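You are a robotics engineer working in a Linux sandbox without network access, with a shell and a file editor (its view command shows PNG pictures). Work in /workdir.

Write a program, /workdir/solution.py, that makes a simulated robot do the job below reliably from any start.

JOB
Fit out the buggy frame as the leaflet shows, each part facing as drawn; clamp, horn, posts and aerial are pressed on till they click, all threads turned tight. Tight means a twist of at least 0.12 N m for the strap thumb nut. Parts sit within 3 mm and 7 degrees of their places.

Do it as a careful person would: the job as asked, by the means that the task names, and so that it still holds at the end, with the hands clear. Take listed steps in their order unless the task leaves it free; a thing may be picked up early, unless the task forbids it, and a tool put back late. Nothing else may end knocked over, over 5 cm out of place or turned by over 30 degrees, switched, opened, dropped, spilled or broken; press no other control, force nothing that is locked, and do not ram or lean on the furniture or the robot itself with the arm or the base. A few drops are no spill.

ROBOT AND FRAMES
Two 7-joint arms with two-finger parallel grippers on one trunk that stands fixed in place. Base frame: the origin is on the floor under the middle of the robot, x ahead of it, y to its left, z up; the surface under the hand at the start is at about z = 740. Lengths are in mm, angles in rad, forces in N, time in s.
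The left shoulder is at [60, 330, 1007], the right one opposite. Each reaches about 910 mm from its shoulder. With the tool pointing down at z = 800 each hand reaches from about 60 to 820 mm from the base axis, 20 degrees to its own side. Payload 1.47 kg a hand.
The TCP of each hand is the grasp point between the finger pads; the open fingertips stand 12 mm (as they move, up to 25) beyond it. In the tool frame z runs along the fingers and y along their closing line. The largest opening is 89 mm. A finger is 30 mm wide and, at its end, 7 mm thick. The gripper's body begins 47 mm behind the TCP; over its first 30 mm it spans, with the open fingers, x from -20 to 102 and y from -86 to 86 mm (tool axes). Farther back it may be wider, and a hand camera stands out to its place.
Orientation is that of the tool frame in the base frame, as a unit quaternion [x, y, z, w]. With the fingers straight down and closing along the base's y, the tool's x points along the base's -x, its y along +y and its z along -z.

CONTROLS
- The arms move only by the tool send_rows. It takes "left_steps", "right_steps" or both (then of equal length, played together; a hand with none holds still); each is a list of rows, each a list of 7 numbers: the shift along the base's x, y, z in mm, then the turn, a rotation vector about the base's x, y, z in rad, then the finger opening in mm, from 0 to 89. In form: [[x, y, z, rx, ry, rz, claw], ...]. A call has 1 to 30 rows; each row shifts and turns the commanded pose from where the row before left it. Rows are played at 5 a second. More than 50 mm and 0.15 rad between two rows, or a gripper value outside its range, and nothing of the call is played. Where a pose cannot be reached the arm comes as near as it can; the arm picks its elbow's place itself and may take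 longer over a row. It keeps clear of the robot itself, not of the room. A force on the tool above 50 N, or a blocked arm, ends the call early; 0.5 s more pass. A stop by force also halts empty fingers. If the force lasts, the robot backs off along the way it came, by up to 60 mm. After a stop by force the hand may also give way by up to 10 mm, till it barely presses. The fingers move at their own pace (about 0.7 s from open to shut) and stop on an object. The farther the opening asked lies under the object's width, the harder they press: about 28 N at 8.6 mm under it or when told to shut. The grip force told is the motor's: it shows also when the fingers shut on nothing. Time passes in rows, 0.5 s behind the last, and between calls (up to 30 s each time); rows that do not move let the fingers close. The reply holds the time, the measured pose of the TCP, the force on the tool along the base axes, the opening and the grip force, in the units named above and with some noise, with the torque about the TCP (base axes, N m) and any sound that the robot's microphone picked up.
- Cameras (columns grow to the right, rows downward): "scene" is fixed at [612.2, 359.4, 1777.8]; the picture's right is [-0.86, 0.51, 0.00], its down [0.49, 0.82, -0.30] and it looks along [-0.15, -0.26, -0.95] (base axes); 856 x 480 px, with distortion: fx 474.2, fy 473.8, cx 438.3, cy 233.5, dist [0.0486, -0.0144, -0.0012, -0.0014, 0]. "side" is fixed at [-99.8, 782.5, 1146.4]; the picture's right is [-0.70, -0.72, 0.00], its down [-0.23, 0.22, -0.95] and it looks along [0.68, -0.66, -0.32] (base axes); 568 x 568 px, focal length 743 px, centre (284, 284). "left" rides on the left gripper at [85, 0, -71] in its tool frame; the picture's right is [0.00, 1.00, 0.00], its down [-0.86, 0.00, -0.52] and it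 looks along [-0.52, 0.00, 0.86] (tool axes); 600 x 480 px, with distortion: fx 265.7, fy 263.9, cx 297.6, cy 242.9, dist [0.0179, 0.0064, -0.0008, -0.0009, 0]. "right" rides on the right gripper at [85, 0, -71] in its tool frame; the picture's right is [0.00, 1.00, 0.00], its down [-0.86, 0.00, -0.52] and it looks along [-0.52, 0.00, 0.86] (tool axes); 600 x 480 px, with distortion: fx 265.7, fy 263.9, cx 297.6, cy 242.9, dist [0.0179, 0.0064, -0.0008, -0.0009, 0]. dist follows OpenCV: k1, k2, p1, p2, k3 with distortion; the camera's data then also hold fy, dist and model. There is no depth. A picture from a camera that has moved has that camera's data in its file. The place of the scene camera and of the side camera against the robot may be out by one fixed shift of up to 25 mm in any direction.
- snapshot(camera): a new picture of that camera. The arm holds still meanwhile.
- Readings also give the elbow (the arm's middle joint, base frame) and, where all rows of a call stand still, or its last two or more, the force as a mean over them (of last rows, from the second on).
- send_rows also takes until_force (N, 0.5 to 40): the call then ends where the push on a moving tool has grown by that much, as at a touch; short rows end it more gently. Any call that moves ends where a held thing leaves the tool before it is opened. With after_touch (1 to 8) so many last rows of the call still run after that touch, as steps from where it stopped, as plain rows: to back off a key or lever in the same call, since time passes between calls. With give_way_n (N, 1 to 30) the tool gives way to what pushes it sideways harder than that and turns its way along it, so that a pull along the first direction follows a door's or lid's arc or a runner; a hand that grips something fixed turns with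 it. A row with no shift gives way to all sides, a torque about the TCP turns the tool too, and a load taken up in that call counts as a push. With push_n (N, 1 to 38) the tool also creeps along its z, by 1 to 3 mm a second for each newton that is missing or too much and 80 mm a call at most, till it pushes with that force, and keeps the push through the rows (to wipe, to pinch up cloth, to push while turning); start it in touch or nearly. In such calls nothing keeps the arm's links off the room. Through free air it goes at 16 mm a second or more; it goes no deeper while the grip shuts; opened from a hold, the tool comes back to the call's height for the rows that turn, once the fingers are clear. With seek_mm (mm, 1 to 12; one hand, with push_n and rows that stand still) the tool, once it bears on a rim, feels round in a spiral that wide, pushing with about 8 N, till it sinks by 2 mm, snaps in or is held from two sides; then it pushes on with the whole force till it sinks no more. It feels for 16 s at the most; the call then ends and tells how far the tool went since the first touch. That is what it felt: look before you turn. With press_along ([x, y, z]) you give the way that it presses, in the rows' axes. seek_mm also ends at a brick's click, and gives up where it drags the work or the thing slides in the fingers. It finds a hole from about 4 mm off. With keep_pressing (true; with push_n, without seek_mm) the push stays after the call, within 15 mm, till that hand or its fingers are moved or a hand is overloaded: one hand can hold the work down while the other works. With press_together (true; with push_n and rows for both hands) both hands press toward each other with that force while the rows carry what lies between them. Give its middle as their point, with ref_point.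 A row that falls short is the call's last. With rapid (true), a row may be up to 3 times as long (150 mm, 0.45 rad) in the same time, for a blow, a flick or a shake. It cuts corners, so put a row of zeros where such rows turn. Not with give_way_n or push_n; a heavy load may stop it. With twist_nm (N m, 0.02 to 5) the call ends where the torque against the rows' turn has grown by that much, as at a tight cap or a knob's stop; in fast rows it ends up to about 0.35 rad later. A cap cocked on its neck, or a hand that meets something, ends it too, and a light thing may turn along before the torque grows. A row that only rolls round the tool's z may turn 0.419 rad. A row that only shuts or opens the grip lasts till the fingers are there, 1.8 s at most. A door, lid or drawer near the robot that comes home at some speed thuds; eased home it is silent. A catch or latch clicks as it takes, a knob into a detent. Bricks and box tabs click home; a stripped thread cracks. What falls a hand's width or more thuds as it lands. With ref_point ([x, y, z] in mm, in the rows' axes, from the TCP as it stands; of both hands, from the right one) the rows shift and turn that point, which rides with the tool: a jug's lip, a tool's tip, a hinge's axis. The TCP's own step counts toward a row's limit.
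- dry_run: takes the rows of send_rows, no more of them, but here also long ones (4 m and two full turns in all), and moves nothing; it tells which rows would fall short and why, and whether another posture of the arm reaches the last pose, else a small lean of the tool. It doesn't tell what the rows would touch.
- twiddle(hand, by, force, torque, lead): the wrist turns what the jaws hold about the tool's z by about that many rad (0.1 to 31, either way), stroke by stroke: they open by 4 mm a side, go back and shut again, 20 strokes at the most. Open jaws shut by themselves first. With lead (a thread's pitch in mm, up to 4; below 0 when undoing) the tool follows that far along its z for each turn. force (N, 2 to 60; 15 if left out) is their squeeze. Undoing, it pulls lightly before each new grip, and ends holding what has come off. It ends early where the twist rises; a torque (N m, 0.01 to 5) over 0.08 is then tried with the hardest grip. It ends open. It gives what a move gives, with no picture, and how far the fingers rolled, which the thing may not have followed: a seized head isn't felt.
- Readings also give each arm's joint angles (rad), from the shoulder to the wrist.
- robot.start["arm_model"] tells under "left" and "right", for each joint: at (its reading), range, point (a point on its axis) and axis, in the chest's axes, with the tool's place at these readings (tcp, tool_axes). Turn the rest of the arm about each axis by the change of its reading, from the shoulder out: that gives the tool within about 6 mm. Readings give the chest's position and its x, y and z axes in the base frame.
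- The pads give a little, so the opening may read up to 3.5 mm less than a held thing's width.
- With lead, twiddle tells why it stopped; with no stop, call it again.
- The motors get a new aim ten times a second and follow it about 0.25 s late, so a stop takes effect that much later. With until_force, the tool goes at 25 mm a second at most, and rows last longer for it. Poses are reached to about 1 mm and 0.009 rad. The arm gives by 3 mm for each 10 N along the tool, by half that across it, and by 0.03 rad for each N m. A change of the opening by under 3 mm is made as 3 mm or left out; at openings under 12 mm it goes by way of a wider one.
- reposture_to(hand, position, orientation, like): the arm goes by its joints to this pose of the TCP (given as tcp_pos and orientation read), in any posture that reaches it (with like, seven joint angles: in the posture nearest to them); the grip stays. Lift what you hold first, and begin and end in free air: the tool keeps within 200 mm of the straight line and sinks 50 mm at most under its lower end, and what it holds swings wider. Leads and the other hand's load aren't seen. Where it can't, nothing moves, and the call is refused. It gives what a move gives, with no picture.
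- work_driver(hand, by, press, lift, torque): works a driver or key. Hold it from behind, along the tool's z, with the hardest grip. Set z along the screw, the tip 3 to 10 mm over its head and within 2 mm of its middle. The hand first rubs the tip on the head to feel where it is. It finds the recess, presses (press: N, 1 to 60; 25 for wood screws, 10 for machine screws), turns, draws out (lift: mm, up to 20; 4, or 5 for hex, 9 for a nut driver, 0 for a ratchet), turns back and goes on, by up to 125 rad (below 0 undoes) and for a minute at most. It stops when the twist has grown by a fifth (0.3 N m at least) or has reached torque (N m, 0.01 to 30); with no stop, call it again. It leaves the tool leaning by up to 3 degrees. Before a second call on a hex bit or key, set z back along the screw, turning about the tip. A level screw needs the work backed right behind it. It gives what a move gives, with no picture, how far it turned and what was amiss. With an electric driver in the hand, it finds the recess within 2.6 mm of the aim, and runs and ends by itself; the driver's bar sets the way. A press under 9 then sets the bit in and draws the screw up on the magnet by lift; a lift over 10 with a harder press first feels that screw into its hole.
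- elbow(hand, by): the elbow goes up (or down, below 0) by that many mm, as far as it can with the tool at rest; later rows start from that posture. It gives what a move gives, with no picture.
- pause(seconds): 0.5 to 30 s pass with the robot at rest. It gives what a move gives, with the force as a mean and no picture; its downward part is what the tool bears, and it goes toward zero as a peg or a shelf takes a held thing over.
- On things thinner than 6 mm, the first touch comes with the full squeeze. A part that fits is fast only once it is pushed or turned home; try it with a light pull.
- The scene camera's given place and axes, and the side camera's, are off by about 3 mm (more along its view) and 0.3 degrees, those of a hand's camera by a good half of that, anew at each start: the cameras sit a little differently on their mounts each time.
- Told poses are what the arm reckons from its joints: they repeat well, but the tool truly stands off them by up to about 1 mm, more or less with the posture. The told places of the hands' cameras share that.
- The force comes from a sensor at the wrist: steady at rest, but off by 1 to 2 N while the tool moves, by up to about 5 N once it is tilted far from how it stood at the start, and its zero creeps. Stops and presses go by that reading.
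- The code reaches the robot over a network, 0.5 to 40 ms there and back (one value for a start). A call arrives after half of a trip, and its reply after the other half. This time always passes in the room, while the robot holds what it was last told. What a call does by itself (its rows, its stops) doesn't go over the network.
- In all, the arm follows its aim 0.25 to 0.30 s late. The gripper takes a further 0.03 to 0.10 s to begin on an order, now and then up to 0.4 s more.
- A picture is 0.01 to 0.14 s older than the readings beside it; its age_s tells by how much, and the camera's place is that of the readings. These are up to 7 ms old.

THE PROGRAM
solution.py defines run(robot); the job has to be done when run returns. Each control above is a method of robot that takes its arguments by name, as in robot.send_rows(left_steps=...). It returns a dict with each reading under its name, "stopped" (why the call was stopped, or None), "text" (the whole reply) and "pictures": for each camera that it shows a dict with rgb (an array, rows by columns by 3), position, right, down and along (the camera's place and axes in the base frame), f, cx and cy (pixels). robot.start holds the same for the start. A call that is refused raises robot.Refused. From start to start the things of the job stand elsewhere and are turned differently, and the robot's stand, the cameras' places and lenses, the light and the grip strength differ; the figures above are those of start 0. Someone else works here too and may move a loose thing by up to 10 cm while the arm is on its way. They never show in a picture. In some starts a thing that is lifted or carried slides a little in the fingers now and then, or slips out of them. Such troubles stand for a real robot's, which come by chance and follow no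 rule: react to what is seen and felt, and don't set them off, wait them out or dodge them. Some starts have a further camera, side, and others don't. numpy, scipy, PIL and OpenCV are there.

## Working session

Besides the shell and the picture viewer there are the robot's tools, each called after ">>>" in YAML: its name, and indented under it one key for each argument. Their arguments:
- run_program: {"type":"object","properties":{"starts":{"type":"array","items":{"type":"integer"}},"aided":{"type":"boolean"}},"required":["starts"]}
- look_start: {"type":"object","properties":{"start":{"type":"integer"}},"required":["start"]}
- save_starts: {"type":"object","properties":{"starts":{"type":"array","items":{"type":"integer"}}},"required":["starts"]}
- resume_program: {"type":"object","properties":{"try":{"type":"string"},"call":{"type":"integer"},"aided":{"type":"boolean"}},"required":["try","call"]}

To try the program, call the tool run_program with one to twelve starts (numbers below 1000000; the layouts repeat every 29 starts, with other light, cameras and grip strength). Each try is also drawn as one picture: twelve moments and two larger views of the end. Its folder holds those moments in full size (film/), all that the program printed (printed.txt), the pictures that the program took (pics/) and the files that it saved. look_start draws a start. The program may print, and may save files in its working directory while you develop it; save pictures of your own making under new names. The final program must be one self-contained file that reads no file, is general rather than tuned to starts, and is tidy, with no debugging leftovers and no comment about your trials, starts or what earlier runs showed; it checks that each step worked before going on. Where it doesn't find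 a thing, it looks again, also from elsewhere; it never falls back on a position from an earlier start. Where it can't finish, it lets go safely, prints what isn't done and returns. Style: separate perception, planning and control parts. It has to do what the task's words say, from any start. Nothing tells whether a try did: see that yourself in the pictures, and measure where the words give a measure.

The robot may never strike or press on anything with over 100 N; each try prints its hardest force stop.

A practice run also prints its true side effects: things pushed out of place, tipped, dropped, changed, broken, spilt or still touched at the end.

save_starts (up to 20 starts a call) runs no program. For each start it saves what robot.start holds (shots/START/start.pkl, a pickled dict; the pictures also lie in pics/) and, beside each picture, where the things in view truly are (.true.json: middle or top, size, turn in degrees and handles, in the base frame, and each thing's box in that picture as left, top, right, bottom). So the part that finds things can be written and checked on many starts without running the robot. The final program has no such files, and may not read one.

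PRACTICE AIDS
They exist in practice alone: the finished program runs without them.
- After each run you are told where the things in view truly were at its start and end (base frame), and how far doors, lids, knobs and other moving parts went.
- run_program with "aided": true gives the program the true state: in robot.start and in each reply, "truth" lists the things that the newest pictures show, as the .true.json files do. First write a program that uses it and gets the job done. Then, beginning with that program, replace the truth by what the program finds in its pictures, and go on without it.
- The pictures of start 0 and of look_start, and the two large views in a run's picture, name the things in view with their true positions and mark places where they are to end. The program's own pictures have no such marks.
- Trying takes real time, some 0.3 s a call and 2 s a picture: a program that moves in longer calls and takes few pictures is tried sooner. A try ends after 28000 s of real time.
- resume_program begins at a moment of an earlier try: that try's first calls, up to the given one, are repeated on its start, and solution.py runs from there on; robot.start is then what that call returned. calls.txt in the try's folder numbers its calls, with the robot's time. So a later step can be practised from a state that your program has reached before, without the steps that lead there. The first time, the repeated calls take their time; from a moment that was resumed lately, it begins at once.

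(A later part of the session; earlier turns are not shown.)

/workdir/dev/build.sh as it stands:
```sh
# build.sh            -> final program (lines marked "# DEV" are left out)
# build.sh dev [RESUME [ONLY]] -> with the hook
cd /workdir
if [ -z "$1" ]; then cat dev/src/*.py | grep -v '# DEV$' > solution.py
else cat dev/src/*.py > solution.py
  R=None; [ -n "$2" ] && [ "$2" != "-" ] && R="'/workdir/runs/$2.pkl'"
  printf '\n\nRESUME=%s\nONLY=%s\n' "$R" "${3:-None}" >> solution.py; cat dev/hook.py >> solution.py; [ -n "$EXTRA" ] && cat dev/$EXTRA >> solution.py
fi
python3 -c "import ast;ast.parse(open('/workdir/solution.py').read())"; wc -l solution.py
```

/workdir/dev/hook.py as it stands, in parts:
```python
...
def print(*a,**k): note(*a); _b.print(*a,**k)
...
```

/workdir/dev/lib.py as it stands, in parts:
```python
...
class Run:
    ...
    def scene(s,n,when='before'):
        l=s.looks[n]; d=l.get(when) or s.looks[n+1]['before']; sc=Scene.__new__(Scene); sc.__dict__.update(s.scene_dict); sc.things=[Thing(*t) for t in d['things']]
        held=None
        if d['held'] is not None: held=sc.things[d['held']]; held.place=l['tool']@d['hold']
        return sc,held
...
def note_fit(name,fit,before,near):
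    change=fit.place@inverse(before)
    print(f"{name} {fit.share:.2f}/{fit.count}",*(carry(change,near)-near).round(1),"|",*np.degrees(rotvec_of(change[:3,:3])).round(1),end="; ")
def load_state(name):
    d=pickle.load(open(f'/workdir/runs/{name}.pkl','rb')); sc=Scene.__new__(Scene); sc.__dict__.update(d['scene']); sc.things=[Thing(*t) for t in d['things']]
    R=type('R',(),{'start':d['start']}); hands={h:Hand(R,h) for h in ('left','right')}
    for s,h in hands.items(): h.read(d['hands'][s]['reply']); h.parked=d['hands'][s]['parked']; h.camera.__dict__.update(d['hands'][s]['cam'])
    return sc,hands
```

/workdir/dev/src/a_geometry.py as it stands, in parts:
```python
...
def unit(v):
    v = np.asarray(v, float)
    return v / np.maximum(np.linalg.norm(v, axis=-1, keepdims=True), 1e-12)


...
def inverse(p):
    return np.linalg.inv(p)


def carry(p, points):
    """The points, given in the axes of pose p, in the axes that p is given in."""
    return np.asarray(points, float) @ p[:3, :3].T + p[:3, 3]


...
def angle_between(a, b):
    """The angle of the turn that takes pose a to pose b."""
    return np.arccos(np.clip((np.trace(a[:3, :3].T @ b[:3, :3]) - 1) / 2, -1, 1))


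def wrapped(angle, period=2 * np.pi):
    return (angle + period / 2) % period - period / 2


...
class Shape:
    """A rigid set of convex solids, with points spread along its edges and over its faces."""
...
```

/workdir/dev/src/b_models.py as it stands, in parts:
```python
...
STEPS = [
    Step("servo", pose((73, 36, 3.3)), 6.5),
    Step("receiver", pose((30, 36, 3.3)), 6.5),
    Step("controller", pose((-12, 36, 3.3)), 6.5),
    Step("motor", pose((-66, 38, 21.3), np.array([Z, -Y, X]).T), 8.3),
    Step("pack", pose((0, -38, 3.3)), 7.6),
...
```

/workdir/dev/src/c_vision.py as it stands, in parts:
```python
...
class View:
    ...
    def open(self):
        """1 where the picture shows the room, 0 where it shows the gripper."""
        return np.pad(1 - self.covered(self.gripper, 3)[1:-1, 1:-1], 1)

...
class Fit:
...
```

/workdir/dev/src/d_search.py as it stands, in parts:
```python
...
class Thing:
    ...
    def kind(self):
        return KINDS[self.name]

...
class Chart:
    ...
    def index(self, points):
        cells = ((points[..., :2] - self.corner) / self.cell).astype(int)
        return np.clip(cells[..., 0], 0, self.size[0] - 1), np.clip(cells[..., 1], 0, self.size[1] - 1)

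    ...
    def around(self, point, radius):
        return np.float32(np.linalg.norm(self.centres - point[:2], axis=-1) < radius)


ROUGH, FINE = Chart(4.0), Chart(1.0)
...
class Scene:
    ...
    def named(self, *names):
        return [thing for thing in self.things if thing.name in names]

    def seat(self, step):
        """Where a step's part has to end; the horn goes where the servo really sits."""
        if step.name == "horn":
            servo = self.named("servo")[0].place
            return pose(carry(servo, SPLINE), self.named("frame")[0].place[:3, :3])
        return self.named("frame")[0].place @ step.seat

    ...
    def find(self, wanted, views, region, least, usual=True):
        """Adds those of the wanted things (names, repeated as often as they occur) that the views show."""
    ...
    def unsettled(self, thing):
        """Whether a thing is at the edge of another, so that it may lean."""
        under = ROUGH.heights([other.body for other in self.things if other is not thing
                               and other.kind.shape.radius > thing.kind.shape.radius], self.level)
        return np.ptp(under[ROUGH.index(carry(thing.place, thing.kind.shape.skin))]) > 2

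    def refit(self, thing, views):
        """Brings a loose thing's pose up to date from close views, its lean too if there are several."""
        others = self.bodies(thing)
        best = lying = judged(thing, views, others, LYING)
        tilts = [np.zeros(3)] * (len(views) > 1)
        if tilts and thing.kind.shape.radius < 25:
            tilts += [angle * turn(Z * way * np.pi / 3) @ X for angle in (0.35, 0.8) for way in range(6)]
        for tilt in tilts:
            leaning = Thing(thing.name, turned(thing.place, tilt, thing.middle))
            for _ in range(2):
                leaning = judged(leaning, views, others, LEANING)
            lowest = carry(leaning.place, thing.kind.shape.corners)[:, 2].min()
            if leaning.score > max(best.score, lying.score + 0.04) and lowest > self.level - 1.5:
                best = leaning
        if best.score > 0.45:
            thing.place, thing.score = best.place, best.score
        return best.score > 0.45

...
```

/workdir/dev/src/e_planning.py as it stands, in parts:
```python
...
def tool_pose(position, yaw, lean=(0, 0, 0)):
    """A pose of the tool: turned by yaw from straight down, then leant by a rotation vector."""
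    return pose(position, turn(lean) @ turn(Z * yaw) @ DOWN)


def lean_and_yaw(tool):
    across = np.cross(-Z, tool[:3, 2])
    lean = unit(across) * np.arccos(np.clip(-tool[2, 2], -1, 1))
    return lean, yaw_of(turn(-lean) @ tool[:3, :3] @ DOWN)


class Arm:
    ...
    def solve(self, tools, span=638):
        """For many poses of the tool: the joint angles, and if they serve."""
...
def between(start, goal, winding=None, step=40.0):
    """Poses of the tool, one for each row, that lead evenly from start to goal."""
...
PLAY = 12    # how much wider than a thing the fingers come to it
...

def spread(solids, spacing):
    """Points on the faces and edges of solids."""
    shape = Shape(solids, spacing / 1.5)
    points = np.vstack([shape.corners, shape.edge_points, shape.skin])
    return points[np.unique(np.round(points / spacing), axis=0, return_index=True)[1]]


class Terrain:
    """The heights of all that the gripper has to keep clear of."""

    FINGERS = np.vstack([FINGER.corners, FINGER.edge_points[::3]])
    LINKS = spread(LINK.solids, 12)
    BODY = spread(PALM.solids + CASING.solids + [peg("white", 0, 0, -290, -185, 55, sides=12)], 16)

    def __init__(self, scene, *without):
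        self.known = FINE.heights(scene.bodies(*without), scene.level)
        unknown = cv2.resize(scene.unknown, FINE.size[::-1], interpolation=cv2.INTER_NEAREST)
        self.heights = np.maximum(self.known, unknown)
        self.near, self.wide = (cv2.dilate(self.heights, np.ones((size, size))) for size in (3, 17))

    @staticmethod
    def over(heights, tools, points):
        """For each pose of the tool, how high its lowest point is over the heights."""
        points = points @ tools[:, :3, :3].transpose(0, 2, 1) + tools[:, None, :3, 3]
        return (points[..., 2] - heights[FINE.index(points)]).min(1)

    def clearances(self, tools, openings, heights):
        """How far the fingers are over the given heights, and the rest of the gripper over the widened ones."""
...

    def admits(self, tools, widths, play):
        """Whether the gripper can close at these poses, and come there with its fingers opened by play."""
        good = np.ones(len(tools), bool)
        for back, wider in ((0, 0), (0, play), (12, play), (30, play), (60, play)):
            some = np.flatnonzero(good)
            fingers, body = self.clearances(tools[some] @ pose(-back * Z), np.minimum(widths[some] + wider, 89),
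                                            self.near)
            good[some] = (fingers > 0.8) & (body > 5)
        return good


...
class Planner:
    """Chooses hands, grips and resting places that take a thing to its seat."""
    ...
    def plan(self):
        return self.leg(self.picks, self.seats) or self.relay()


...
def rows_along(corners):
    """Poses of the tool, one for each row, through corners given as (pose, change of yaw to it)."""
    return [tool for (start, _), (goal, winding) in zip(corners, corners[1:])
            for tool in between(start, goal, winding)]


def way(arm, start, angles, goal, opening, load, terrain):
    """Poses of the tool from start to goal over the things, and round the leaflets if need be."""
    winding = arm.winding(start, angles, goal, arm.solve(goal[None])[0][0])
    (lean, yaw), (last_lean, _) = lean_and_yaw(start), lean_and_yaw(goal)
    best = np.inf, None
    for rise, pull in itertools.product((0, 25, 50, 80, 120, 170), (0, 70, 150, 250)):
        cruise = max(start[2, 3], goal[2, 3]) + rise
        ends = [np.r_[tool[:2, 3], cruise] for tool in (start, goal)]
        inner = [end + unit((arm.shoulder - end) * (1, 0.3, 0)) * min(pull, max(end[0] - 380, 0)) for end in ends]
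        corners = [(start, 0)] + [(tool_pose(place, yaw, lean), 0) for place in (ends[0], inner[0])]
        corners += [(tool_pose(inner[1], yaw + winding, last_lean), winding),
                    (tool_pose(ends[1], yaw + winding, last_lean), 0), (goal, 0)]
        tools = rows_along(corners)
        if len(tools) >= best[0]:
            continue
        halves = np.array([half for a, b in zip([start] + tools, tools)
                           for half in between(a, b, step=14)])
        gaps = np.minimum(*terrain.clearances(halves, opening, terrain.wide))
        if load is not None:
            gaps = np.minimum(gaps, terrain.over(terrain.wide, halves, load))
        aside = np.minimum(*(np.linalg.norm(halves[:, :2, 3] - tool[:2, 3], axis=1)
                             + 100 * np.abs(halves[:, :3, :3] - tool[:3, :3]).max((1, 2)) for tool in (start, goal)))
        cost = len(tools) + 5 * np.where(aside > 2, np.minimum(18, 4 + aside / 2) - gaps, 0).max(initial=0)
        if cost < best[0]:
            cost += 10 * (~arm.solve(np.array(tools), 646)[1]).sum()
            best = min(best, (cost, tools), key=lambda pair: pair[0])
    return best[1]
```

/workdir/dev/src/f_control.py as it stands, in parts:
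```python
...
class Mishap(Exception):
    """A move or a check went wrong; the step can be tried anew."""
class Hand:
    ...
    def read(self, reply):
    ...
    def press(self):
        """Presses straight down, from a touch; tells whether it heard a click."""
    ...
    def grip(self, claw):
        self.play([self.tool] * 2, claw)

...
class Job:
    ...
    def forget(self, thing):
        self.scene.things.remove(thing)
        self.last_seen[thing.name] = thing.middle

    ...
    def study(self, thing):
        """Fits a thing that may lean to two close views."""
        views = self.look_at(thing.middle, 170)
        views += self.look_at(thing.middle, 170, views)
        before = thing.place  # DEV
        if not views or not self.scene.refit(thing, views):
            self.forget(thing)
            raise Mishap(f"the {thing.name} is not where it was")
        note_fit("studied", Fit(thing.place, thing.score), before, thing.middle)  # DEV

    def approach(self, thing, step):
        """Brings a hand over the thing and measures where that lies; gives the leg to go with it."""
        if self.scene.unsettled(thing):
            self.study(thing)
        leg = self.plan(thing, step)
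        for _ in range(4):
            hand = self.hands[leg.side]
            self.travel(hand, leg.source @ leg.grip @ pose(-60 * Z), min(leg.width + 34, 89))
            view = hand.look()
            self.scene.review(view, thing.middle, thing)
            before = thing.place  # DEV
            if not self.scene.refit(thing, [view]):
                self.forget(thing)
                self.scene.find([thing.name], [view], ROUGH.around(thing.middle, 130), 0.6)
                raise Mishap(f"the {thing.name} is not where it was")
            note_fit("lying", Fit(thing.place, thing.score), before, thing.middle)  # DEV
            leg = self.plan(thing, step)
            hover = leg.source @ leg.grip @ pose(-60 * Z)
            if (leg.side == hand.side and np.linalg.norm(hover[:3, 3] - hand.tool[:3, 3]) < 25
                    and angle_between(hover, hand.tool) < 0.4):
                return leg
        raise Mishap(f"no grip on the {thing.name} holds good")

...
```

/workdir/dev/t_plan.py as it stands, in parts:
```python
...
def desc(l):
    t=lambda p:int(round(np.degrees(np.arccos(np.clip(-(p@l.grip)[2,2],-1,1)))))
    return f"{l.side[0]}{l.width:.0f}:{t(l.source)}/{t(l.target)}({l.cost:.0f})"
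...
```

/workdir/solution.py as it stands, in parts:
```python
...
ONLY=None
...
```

```bash
cd /workdir; python3 - <<'E'
p='dev/src/e_planning.py'; s=open(p).read()
a=s.index('def spread'); b=s.index('class Terrain')
s=s[:a]+'''def spread(solids, spacing):
    """Points on the faces and edges of solids, about so far apart."""
    shape = Shape(solids, spacing / 4)
    points = np.vstack([shape.edge_points, shape.skin])
    points = points[np.argsort(np.linalg.norm(wrapped(points, spacing), axis=1))]
    return np.vstack([shape.corners, points[np.unique(np.round(points / spacing), axis=0, return_index=True)[1]]])


'''+s[b:]
s=s.replace("sides=12)], 16)","sides=12)], 12)")
open(p,'w').write(s)
p='dev/src/d_search.py'; s=open(p).read()
s=s.replace('''        return np.ptp(under[ROUGH.index(carry(thing.place, thing.kind.shape.skin))]) > 2
''','''        skin = carry(thing.place, thing.kind.shape.skin)
        gaps = skin[:, 2] - under[ROUGH.index(skin)]
        return gaps.min() < -2 or gaps[skin[:, 2] < skin[:, 2].min() + 3].max() > 5
''')
open(p,'w').write(s)
E
cat > dev/t1.py <<'E'
from lib import *
from t_plan import desc
sc,hands=load_state('020_start0/state11'); print(len(Terrain.BODY),len(Terrain.LINKS))
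for step in STEPS[12:]:
    th=[t for t in sc.named(step.name) if not t.seated][0]; t0=time.time()
    l=Planner(hands,sc,th,step).plan(); print(step.name,sc.unsettled(th),l and (desc(l),l.last,l.grip[:3,3],(l.source@l.grip)[:3,[0,2]].T.round(2).tolist()),round(time.time()-t0,1))
    th.place=sc.seat(step); th.seated=True
E
python3 dev/t1.py
```

```text
874 46
tall stay False ('l5:30/30(9)', True, array([ 0.   ,  0.016, 61.972]), [[-0.87, -0.04, -0.5], [0.5, 0.02, -0.87]]) 0.7
short stay False ('r5:0/0(1)', True, array([ 0.  ,  0.  , 41.02]), [[1.0, 0.05, 0.0], [-0.0, 0.0, -1.0]]) 0.1
post False ('r7:0/0(1)', True, array([ 0.   ,  0.   , 46.124]), [[0.71, 0.71, -0.0], [-0.0, 0.0, -1.0]]) 0.2
post False ('l7:0/0(0)', True, array([ 0.   ,  0.   , 46.124]), [[0.5, -0.86, 0.0], [0.0, -0.0, -1.0]]) 0.2
aerial False ('l3:20/20(5)', True, array([-14.406,   0.   ,  46.266]), [[0.67, -0.66, 0.34], [0.24, -0.24, -0.94]]) 0.2
```

```bash
cd /workdir; sed -i 's/if best.score > 0.45:/if best.score > 0.38:/; s/return best.score > 0.45/return best.score > 0.38/' dev/src/d_search.py; bash dev/build.sh dev 020_start0/state11
```

```text
1870 solution.py
```

>>> resume_program:
  try: "020_start0"
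  call: 330
  aided: true

```text
start 0: the program ran to its end; ended at 975 s after 41 calls; force stops 0; side effects: none; picture: runs/021_start0/film.png
truly, at the start (base frame, mm): buggy motor middle [557.0, 420.0, 758.0], turned 94.0 degrees; speed controller middle [462.0, 416.0, 751.0], turned 44.0 degrees; receiver middle [356.0, 371.0, 749.0], turned -46.0 degrees; steering servo middle [397.0, -137.0, 762.0], turned -110.0 degrees; drive pack middle [393.0, 224.0, 751.0], turned 168.0 degrees; pack strap middle [453.0, 13.0, 749.0], turned -92.0 degrees; front buffer middle [470.0, 301.0, 749.0], turned -86.0 degrees; buffer brace middle [355.0, 111.0, 748.0], turned 163.0 degrees; short red damper stay middle [636.0, -145.0, 767.0], turned -87.0 degrees; tall blue damper stay middle [639.0, -201.0, 774.0], turned -87.0 degrees; motor clamp middle [740.0, 376.0, 748.0], turned 102.0 degrees; strap thumb nut middle [361.0, 15.0, 746.0], turned 72.0 degrees; body post middle [524.0, -149.0, 778.0], turned -87.0 degrees; strap thumb nut middle [771.0, -178.0, 746.0], turned -18.0 degrees; body post middle [527.0, -209.0, 778.0], turned -87.0 degrees; servo horn middle [397.0, -30.0, 746.0], turned 104.0 degrees
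truly, at the end (base frame, mm): buggy motor middle [622.0, 174.0, 762.0], turned -91.0 degrees; speed controller middle [618.0, 114.0, 755.0], turned -92.0 degrees; receiver middle [616.0, 72.0, 753.0], turned -92.0 degrees; steering servo middle [615.0, 29.0, 766.0], turned -92.0 degrees; drive pack middle [543.0, 104.0, 755.0], turned 88.0 degrees; pack strap middle [544.0, 104.0, 776.0], turned -92.0 degrees; front buffer middle [576.0, -86.0, 753.0], turned -92.0 degrees; buffer brace middle [576.0, -83.0, 770.0], turned -92.0 degrees; short red damper stay middle [636.0, -145.0, 767.0], turned -87.0 degrees; tall blue damper stay middle [586.0, 233.0, 796.0], turned 88.0 degrees; motor clamp middle [621.0, 168.0, 767.0], turned 88.0 degrees; strap thumb nut middle [541.0, 26.0, 779.0], turned -122.0 degrees; body post middle [524.0, -149.0, 778.0], turned -87.0 degrees; strap thumb nut middle [546.0, 182.0, 779.0], turned -163.0 degrees; body post middle [527.0, -209.0, 778.0], turned -87.0 degrees; servo horn middle [606.0, 18.0, 791.0], turned -88.0 degrees
!! tall stay: no grip on the tall stay holds good
!! short stay: the left hand fell short
!! short stay: the left hand fell short
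!! short stay: the left hand fell short
!! short stay: the left hand fell short
!! short stay: the left hand fell short
!! short stay: the left hand fell short
Traceback (most recent call last):
  File "solution.py", line 1866, in run
    try: _run(robot)
         ~~~~^^^^^^^
  File "solution.py", line 1784, in run
    job.fit(step)
    ~~~~~~~^^^^^^
  File "solution.py", line 1862, in _hfit
    _fit(self,step); _done.append(i); _checkpoint(self,i)
    ~~~~^^^^^^^^^^^
  File "solution.py", line 1777, in fit
    raise Mishap(f"the {step.name} could not be fitted")
<run_path>.Mishap: the short stay could not be fitted
```

```bash
cd /workdir; cut -c1-400 runs/021_start0/log.txt | grep -v '^  '
```

```text
#0 lying 0.52/0 -2.0 -0.4 -0.0 | -0.0 0.0 0.2; #1 lying 0.92/0 1.9 0.2 0.0 | -0.0 -0.0 0.1; #2 lying 0.44/0 -1.6 -0.1 -0.0 | -0.0 0.0 0.1; #3 lying 0.88/0 2.1 0.3 0.0 | -0.0 -0.0 -0.3; !! tall stay: no grip on the tall stay holds good
#4 lying 0.49/0 -0.6 -0.4 -0.0 | -0.0 0.0 -0.1; 
== tall stay: left w5 last True t=943.0 [30, 30]
grip 5 4.8 False
#5 firm 0.96/93 -0.5 -0.0 0.0 | -0.2 0.5 -0.0; slid 0.98/92 -0.6 -0.0 0.8 | -0.2 1.4 -0.0; 
#6 frame 0.55/354 0.4 1.1 0.7 | 0.1 -0.1 -0.1; firm 0.84/123 0.4 -0.0 0.0 | 0.2 0.1 -0.0; slid 0.83/124 0.1 -0.0 0.5 | 0.2 0.5 0.0; 
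#7 frame 0.40/336 -0.0 -0.2 0.0 | 0.0 -0.0 -0.1; firm 0.54/124 -0.1 0.0 -0.0 | 0.1 -0.0 -0.1; slid 0.53/123 0.3 -0.0 -0.9 | 0.0 -0.8 0.0; 
down True [ 0.6 -0.4  8.6] [-0.7, 0.0, 0.8]
[call 361 send_rows stopped: stopped in row 4 (left hand): it sank and bears again, or is held from two sides; the commanded pose is now the measured one]
seek 1.6 [584.5 232.8 831.3] the left tool went since the first touch: [-1.3, 0.7, -7.9] / stopped in row 4 (left hand): it sank and bears again, or is held from two sides; the commanded pose is now the measured one
paused 1.4 [584.5 232.8 831.3]
sought [-0.6  0.3  0.4]
#8 frame 0.52/415 -0.3 -0.2 -0.4 | 0.1 -0.1 -0.0; seated 0.73/174 -0.4 0.8 0.0 | -0.3 -1.0 0.1; TRUE tall blue damper stay [-129.     1.    55.7] tilt 0 yaw 88.0
<<state12 call 365 clock 967.0 real 648 cpu 9>>
!! short stay: the left hand fell short
!! short stay: the left hand fell short
!! short stay: the left hand fell short
!! short stay: the left hand fell short
!! short stay: the left hand fell short
!! short stay: the left hand fell short
Traceback (most recent call last):
<run_path>.Mishap: the short stay could not be fitted
```

```bash
cd /workdir; cat > dev/t1.py <<'E'
from lib import *
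sc,hands=load_state('021_start0/state12'); h=hands['left']
print(h.angles,h.tool[:3,3],lean_and_yaw(h.tool)); print(h.arm.solve(h.tool[None]))
yaw = h.out * np.clip(h.out * lean_and_yaw(h.tool)[1], 0.5, 3.0); goal=tool_pose((330, 490 * h.out, 1000), yaw)
w=way(h.arm,h.tool,h.angles,goal,h.opening,None,Terrain(sc))
a,g=h.arm.solve(np.array(w))
for t,q,k in zip(w,a,g): print(t[:3,3].round(0),np.round(lean_and_yaw(t)[1],2),q.round(2),k)
print(h.arm.low,h.arm.high)
r=Run('021')
for l in r.looks: print(l['angles'],l['tool'][:3,3])
E
python3 dev/t1.py; tail -9 runs/021_start0/calls.txt
```

```text
[ 0.108  0.965  0.094  0.82  -0.007  1.883  0.148] [615.3 231.4 883.1] (array([ 0.021,  0.528, -0.   ]), np.float64(3.108435070019484))
(array([[0.15 , 0.965, 0.   , 0.819, 0.058, 1.884, 0.119]]), array([ True]))
[615. 231. 922.] 3.11 [0.15 1.   0.   0.65 0.06 2.02 0.13] False
[615. 231. 961.] 3.11 [0.15 1.13 0.   0.29 0.07 2.24 0.14] False
[ 615.  231. 1000.] 3.11 [0.15 0.78 0.   0.83 0.06 2.03 0.13] False
[ 587.  257. 1000.] 3.1 [0.12 0.71 0.   0.92 0.04 1.99 0.08] True
[ 558.  283. 1000.] 3.09 [0.08 0.48 0.   1.28 0.02 1.81 0.03] True
[ 530.  309. 1000.] 3.08 [ 0.04  0.3   0.    1.53  0.    1.68 -0.02] True
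[ 501.  335. 1000.] 3.07 [-0.    0.15  0.    1.73 -0.01  1.58 -0.08] True
[ 473.  361. 1000.] 3.05 [-0.06  0.01  0.    1.9  -0.03  1.49 -0.14] True
[ 444.  387. 1000.] 3.04 [-0.12 -0.12  0.    2.05 -0.03  1.42 -0.21] True
[ 416.  412. 1000.] 3.03 [-0.2  -0.24  0.    2.18 -0.04  1.36 -0.3 ] True
[ 387.  438. 1000.] 3.02 [-0.3  -0.36  0.    2.29 -0.04  1.32 -0.41] True
[ 359.  464. 1000.] 3.01 [-0.41 -0.47  0.    2.38 -0.02  1.28 -0.53] True
[ 330.  490. 1000.] 3.0 [-0.53 -0.56  0.    2.46 -0.    1.24 -0.68] True
[-2.934 -1.905 -2.934  0.068 -2.934 -1.538 -2.934] [2.934 1.939 2.934 3.039 2.934 2.987 2.934]
[ 0.667  1.004  0.391  1.002 -0.901  0.997 -1.815] [ 608.5 -202.5  861.5]
[-0.101  0.539  0.389  1.656 -0.237  0.99   0.316] [ 637.4 -202.1  862.3]
[ 0.663  1.011  0.408  0.993 -0.92   1.014 -1.806] [ 608.1 -202.4  861.4]
[-0.112  0.545  0.4    1.653 -0.239  0.997  0.312] [ 637.4 -202.6  862. ]
[ 0.668  1.004  0.391  1.    -0.902  1.002 -1.813] [ 608.4 -202.1  861.8]
[ 0.686  1.133  0.379  0.785 -0.874  1.035 -1.92 ] [ 639.3 -202.2  854.7]
[ 0.094  0.812  0.099  1.148 -0.002  1.719  0.15 ] [585.6 233.  863.3]
[0.093 0.815 0.101 1.197 0.    1.658 0.147] [584.5 232.2 844. ]
[ 0.108  0.965  0.094  0.82  -0.007  1.883  0.148] [615.3 231.4 883.1]
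363 965.5 s send_rows
364 967.0 s send_rows
365 967.1 s snapshot
366 968.8 s send_rows
367 969.9 s send_rows
368 971.0 s send_rows
369 972.2 s send_rows
370 973.3 s send_rows
371 974.5 s send_rows
```

```bash
cd /workdir; python3 - <<'E'
p='dev/src/e_planning.py'; s=open(p).read()
a=s.index('def way(')
s=s[:a]+'''def way(arm, start, angles, goal, opening, load, terrain):
    """Poses of the tool from start to goal over the things, and round the leaflets if need be."""
    winding = arm.winding(start, angles, goal, arm.solve(goal[None])[0][0])
    (lean, yaw), (last_lean, _) = lean_and_yaw(start), lean_and_yaw(goal)
    best = np.inf, None
    for rise, pull, slant in itertools.product((0, 25, 50, 80, 120, 170, 230), (0, 70, 150, 250), (0, 1)):
        cruise = min(start[2, 3], goal[2, 3]) + rise
        ends = [np.r_[tool[:2, 3], max(tool[2, 3], cruise)] for tool in (start, goal)]
        inner = [end + unit((arm.shoulder - end) * (1, 0.3, 0)) * min(pull, max(end[0] - 380, 0)) for end in ends]
        corners = [(start, 0)] + [(tool_pose(place, yaw, lean), 0) for place in (ends[0], inner[0])[slant:]]
        corners += [(tool_pose(place, yaw + winding, last_lean), by)
                    for place, by in ((inner[1], winding), (ends[1], 0))[:2 - slant]] + [(goal, 0)]
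        tools = rows_along(corners)
        if len(tools) + slant >= best[0] or (slant and not pull):
            continue
        halves = np.array([goal] + [half for a, b in zip([start] + tools, tools) for half in between(a, b, step=14)])
        gaps = np.minimum(*terrain.clearances(halves, opening, terrain.wide))
        if load is not None:
            gaps = np.minimum(gaps, terrain.over(terrain.wide, halves, load))
        aside = np.minimum(*(np.linalg.norm(halves[:, :2, 3] - tool[:2, 3], axis=1)
                             + 100 * np.abs(halves[:, :3, :3] - tool[:3, :3]).max((1, 2)) for tool in (start, goal)))
        cost = len(tools) + slant + 5 * np.where(aside > 2, np.minimum(18, 4 + aside / 2) - gaps, 0).max(initial=0)
        if cost < best[0]:
            cost += 50 * (~arm.solve(np.array(tools + [goal]), 646)[1]).sum()
            best = min(best, (cost, tools), key=lambda pair: pair[0])
    return best[1]
'''
s=s.replace('''    def admits(self, tools, widths, play):''','''    def admits(self, tools, widths, play, spare=1.0):''')
s=s.replace("good[some] = (fingers > 0.8) & (body > 5)","good[some] = (fingers > 0.8 * spare) & (body > 5 * spare)")
open(p,'w').write(s)
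p='dev/src/f_control.py'; s=open(p).read()
a=s.index('            before = thing.place  # DEV\n            if not self.scene.refit(thing, [view])'); b=s.index('        raise Mishap(f"no grip')
s=s[:a]+'''            before = thing.place
            if not self.scene.refit(thing, [view]):
                self.forget(thing)
                self.scene.find([thing.name], [view], ROUGH.around(thing.middle, 130), 0.6)
                raise Mishap(f"the {thing.name} is not where it was")
            note_fit("lying", Fit(thing.place, thing.score), before, thing.middle)  # DEV
            leg.source = thing.place @ inverse(before) @ leg.source
            if (np.linalg.norm(thing.place[:3, 3] - before[:3, 3]) < 12 and angle_between(thing.place, before) < 0.2
                    and Terrain(self.scene, thing).admits((leg.source @ leg.grip)[None], np.array([leg.width]), PLAY, 0)):
                return leg
            leg = self.plan(thing, step)
'''+s[b:]
open(p,'w').write(s)
E
python3 dev/t1.py | head -20; bash dev/build.sh dev 021_start0/state12
```

```text
[ 0.108  0.965  0.094  0.82  -0.007  1.883  0.148] [615.3 231.4 883.1] (array([ 0.021,  0.528, -0.   ]), np.float64(3.108435070019484))
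(array([[0.15 , 0.965, 0.   , 0.819, 0.058, 1.884, 0.119]]), array([ True]))
[589. 255. 894.] 3.1 [0.12 0.72 0.   1.2  0.04 1.7  0.08] True
[563. 278. 904.] 3.09 [0.09 0.54 0.   1.45 0.02 1.58 0.03] True
[537. 302. 915.] 3.08 [ 0.06  0.39  0.    1.65  0.01  1.49 -0.01] True
[512. 325. 926.] 3.07 [ 0.02  0.25  0.    1.82 -0.01  1.41 -0.06] True
[486. 349. 936.] 3.06 [-0.03  0.12  0.    1.96 -0.02  1.35 -0.11] True
[460. 372. 947.] 3.05 [-0.09 -0.01  0.    2.08 -0.03  1.31 -0.17] True
[434. 396. 957.] 3.04 [-0.15 -0.14  0.    2.19 -0.04  1.28 -0.24] True
[408. 419. 968.] 3.03 [-0.23 -0.26  0.    2.28 -0.04  1.26 -0.32] True
[382. 443. 979.] 3.02 [-0.31 -0.37  0.    2.36 -0.04  1.24 -0.42] True
[356. 466. 989.] 3.01 [-0.42 -0.47  0.    2.42 -0.02  1.24 -0.54] True
[ 330.  490. 1000.] 3.0 [-0.53 -0.56  0.    2.46 -0.    1.24 -0.68] True
[-2.934 -1.905 -2.934  0.068 -2.934 -1.538 -2.934] [2.934 1.939 2.934 3.039 2.934 2.987 2.934]
[ 0.667  1.004  0.391  1.002 -0.901  0.997 -1.815] [ 608.5 -202.5  861.5]
[-0.101  0.539  0.389  1.656 -0.237  0.99   0.316] [ 637.4 -202.1  862.3]
[ 0.663  1.011  0.408  0.993 -0.92   1.014 -1.806] [ 608.1 -202.4  861.4]
[-0.112  0.545  0.4    1.653 -0.239  0.997  0.312] [ 637.4 -202.6  862. ]
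[ 0.668  1.004  0.391  1.    -0.902  1.002 -1.813] [ 608.4 -202.1  861.8]
[ 0.686  1.133  0.379  0.785 -0.874  1.035 -1.92 ] [ 639.3 -202.2  854.7]
1869 solution.py
```

>>> resume_program:
  try: "021_start0"
  call: 365
  aided: true

```text
start 0: the program ran to its end; ended at 1085 s after 78 calls; force stops 0; side effects: none; picture: runs/022_start0/film.png
truly, at the start (base frame, mm): buggy motor middle [557.0, 420.0, 758.0], turned 94.0 degrees; speed controller middle [462.0, 416.0, 751.0], turned 44.0 degrees; receiver middle [356.0, 371.0, 749.0], turned -46.0 degrees; steering servo middle [397.0, -137.0, 762.0], turned -110.0 degrees; drive pack middle [393.0, 224.0, 751.0], turned 168.0 degrees; pack strap middle [453.0, 13.0, 749.0], turned -92.0 degrees; front buffer middle [470.0, 301.0, 749.0], turned -86.0 degrees; buffer brace middle [355.0, 111.0, 748.0], turned 163.0 degrees; short red damper stay middle [636.0, -145.0, 767.0], turned -87.0 degrees; tall blue damper stay middle [639.0, -201.0, 774.0], turned -87.0 degrees; motor clamp middle [740.0, 376.0, 748.0], turned 102.0 degrees; strap thumb nut middle [361.0, 15.0, 746.0], turned 72.0 degrees; body post middle [524.0, -149.0, 778.0], turned -87.0 degrees; strap thumb nut middle [771.0, -178.0, 746.0], turned -18.0 degrees; body post middle [527.0, -209.0, 778.0], turned -87.0 degrees; servo horn middle [397.0, -30.0, 746.0], turned 104.0 degrees
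truly, at the end (base frame, mm): buggy motor middle [622.0, 179.0, 762.0], turned -88.0 degrees; speed controller middle [621.0, 119.0, 755.0], turned -89.0 degrees; receiver middle [622.0, 77.0, 753.0], turned -89.0 degrees; steering servo middle [623.0, 34.0, 766.0], turned -89.0 degrees; drive pack middle [547.0, 105.0, 755.0], turned 91.0 degrees; pack strap middle [548.0, 105.0, 776.0], turned -89.0 degrees; front buffer middle [590.0, -82.0, 753.0], turned -89.0 degrees; buffer brace middle [589.0, -80.0, 770.0], turned -89.0 degrees; short red damper stay middle [588.0, -20.0, 789.0], turned 91.0 degrees; tall blue damper stay middle [583.0, 236.0, 796.0], turned 91.0 degrees; motor clamp middle [622.0, 173.0, 767.0], turned 91.0 degrees; strap thumb nut middle [549.0, 27.0, 779.0], turned -119.0 degrees; body post middle [617.0, -79.0, 797.0], turned 18.0 degrees; strap thumb nut middle [546.0, 183.0, 779.0], turned -160.0 degrees; body post middle [561.0, -80.0, 797.0], turned 48.0 degrees; servo horn middle [614.0, 23.0, 791.0], turned -86.0 degrees
```

```bash
cd /workdir; cut -c1-400 runs/022_start0/log.txt | grep -v '^  '
```

```text
#0 lying 0.94/0 -0.1 0.5 0.0 | -0.0 -0.0 -0.1; 
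== short stay: right w5 last True t=974.0 [0, 0]
grip 5 4.8 False
#1 firm 0.98/52 0.2 -0.1 0.0 | 0.1 0.9 0.1; slid 0.98/52 -0.1 -0.1 0.3 | 0.2 0.7 0.2; 
#2 frame 0.73/374 2.0 -1.0 0.4 | 0.0 -0.0 0.3; firm 1.00/52 -0.0 -0.0 -0.0 | 0.1 -0.1 0.0; slid 1.00/52 0.2 -0.0 -0.3 | 0.1 0.1 0.0; 
#3 frame 0.72/403 -0.2 -0.1 -0.0 | -0.0 0.0 -0.0; firm 1.00/52 0.2 -0.0 -0.0 | 0.0 0.4 -0.0; slid 0.96/54 0.4 -0.0 -0.3 | 0.1 0.6 0.0; 
down True [-0.3 -0.1  8.9] [-0.7, 0.7, 0.0]
[call 380 send_rows stopped: stopped in row 4 (right hand): it sank and bears again, or is held from two sides; the commanded pose is now the measured one]
seek 0.5 [577.1 -25.5 810.4] the right tool went since the first touch: [-0.3, -0.5, -6.9] / stopped in row 4 (right hand): it sank and bears again, or is held from two sides; the commanded pose is now the measured one
paused 0.2 [577.2 -25.4 810.4]
sought [-0.8  0.1  1.8]
#4 frame 0.81/416 0.8 -0.2 -0.0 | -0.1 0.0 0.1; seated 1.00/123 -0.3 0.2 0.2 | -0.1 0.2 -0.2; TRUE short red damper stay [127.8  -0.9  49.7] tilt 0 yaw 88.0
<<state13 call 384 clock 996.2 real 109 cpu 2>>
#5 lying 0.85/0 -0.1 0.6 0.0 | -0.0 0.0 0.3; 
== post: right w6.9 last True t=999.5 [0, 0]
grip 6.9 6.7 False
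#6 firm 0.90/29 -0.5 -0.0 -0.0 | 0.1 0.3 -0.0; slid 0.93/28 -0.8 -0.0 0.3 | 0.1 0.6 -0.0; 
#7 frame 0.63/60 -1.1 0.7 0.1 | 0.0 0.0 -0.1; firm 0.00/20 -0.1 -0.0 -0.0 | 0.0 -0.2 0.0; slid 0.09/22 -0.6 -0.1 -0.5 | 0.0 -2.4 0.2; 
#8 frame 0.63/79 -0.3 -0.1 -0.0 | -0.0 -0.0 -0.0; firm 0.89/28 -0.0 -0.0 0.0 | -0.1 0.1 -0.0; slid 0.86/29 -0.4 -0.0 0.4 | -0.1 0.5 -0.0; 
down True [-0.1 -0.   4.2] [0.2, 0.5, 0.5]
press [-2.8, 0.3, 4.0] heard: snap / stopped in row 20 (right hand): the force on the tool changed by as much as was asked; the commanded pose now lies on the row's line, as far along as the tool got
ease 4.0 0.5 [607.2 -83.  811.2]
pressed True [3.6 1.2 0.3]
#9 frame 0.71/159 3.5 2.1 -0.0 | 0.1 0.0 0.7; seated 0.85/79 1.0 -0.1 0.1 | -0.4 0.6 0.2; TRUE body post [187.7  28.7  57.9] tilt 0 yaw 16.0
<<state14 call 404 clock 1027.2 real 146 cpu 3>>
#10 lying 0.86/0 -0.2 0.2 -0.0 | 0.0 0.0 0.6; 
== post: right w6.9 last True t=1029.6 [0, 0]
grip 6.9 6.7 False
#11 firm 0.90/29 -0.4 -0.0 -0.0 | -0.0 0.3 0.0; slid 0.93/29 -1.2 -0.0 0.8 | -0.0 1.0 0.0; 
#12 frame 0.66/256 0.6 -2.2 0.1 | -0.1 -0.0 0.0; firm 0.84/19 -0.0 -0.0 0.0 | 0.0 -0.1 0.0; slid 0.84/19 -0.6 -0.0 0.5 | 0.1 0.4 0.0; 
#13 frame 0.62/209 0.3 0.4 0.0 | 0.0 -0.0 0.0; firm 0.86/29 0.0 -0.0 0.0 | 0.0 0.0 0.0; slid 0.86/29 -0.6 -0.0 0.6 | 0.0 0.6 0.0; 
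down True [ 0.1 -0.3  3.8] [-0.2, -0.1, 0.3]
press [-2.9, -0.6, 2.6] heard: snap / stopped in row 19 (right hand): the force on the tool changed by as much as was asked; the commanded pose now lies on the row's line, as far along as the tool got
pressed True [3.1 1.2 1.3]
#14 frame 0.76/235 3.1 1.5 -0.1 | -0.1 0.0 1.0; seated 0.98/85 0.6 -1.9 0.4 | 0.5 0.2 -0.5; TRUE body post [185.3 -28.2  57.8] tilt 0 yaw 47.0
<<state15 call 421 clock 1052.7 real 180 cpu 4>>
#15 lying 0.89/0 -0.1 -0.8 0.0 | -0.1 -0.0 -0.3; 
== aerial: right w3 last True t=1054.8 [20, 20]
grip 3 3.3 False
#16 firm 0.72/138 0.8 -0.2 -0.0 | 0.1 -0.1 -0.0; slid 0.74/146 2.8 0.0 -0.6 | -0.0 -3.2 0.1; 
#17 frame 0.81/369 -0.6 0.4 0.1 | -0.1 0.0 0.3; firm 0.80/139 0.3 0.5 -0.0 | -0.3 -0.3 0.0; slid 0.79/162 3.7 0.3 -4.1 | -0.2 -2.1 0.1; 
#18 frame 0.73/378 0.4 0.1 -0.0 | -0.0 0.0 -0.0; firm 0.78/155 0.9 -0.0 -0.0 | -0.1 -2.1 -0.0; slid 0.75/170 3.5 -0.1 -4.1 | 0.1 -1.8 -0.0; 
#19 frame 0.72/424 -0.1 -0.2 0.0 | 0.0 0.0 0.1; firm 0.74/154 0.3 -0.1 -0.0 | 0.1 -0.5 0.0; slid 0.80/177 3.7 -0.1 -4.1 | 0.1 1.6 0.0; 
#20 frame 0.70/401 -0.0 0.2 0.0 | 0.0 0.0 -0.0; firm 0.76/136 0.1 -0.1 -0.0 | 0.1 0.0 0.0; slid 0.75/162 2.5 -0.1 -4.3 | 0.1 0.7 -0.0; 
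down True [0.3 0.3 2.7] [0.0, 0.8, 1.0]
press [-1.7, -1.2, 1.1] heard: snap / stopped in row 23 (right hand): the force on the tool changed by as much as was asked; the commanded pose now lies on the row's line, as far along as the tool got
pressed True [ 3.6  3.4 -2.1]
#21 frame 0.69/424 3.9 1.3 -0.0 | -0.0 -0.0 0.8; seated 0.71/28 0.0 -0.3 0.0 | -0.2 -0.3 0.1; TRUE steering servo [72.6 36.3 26.5] tilt 0 yaw -89.0
<<state16 call 442 clock 1080.4 real 222 cpu 5>>
```

View /workdir/runs/022_start0/film.png

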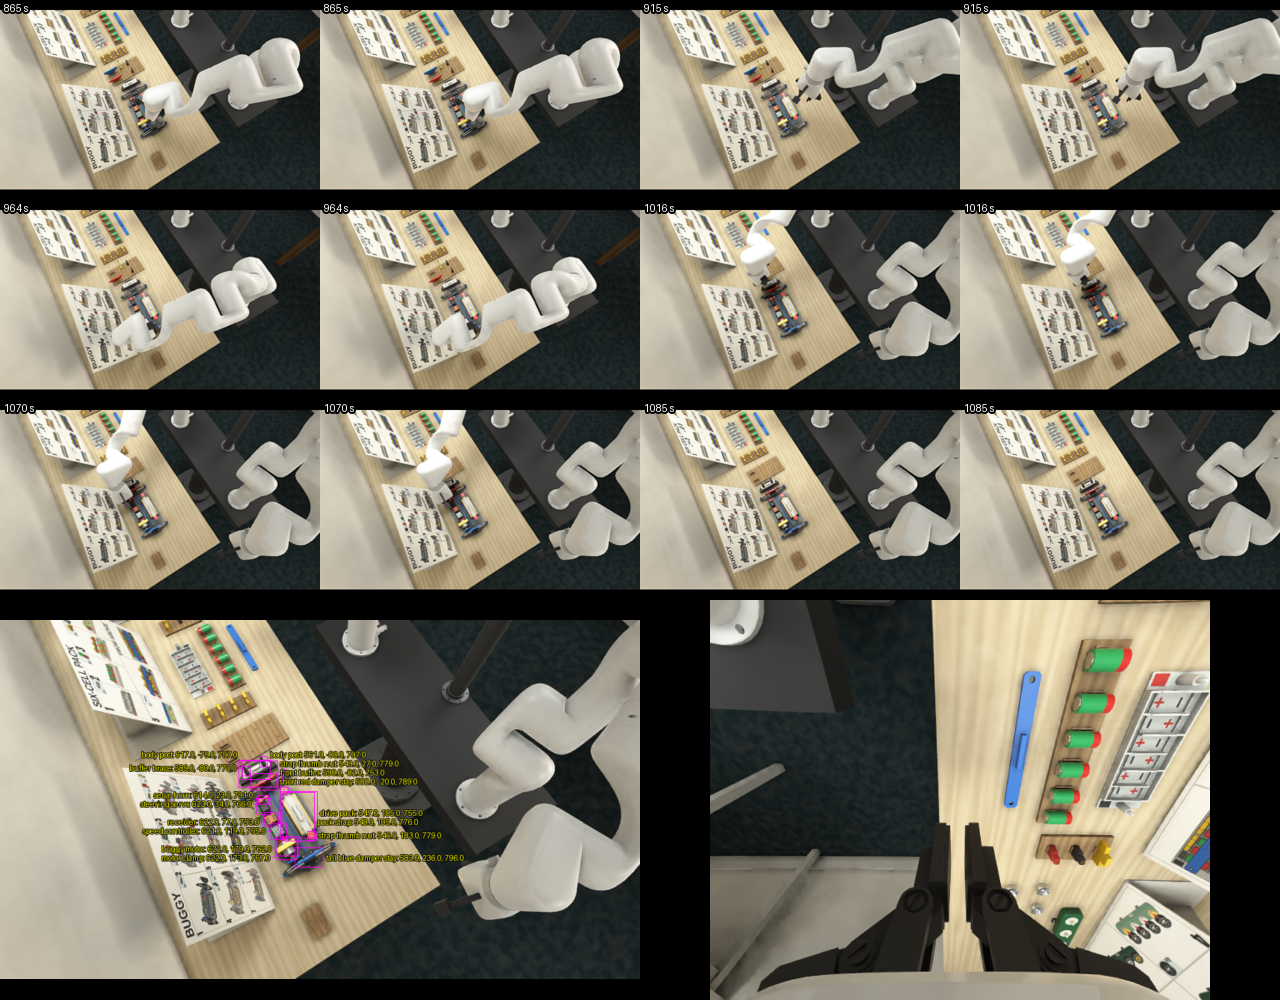

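```bash
cd /workdir
bash dev/build.sh dev - '[]'
```

```text
1869 solution.py
```

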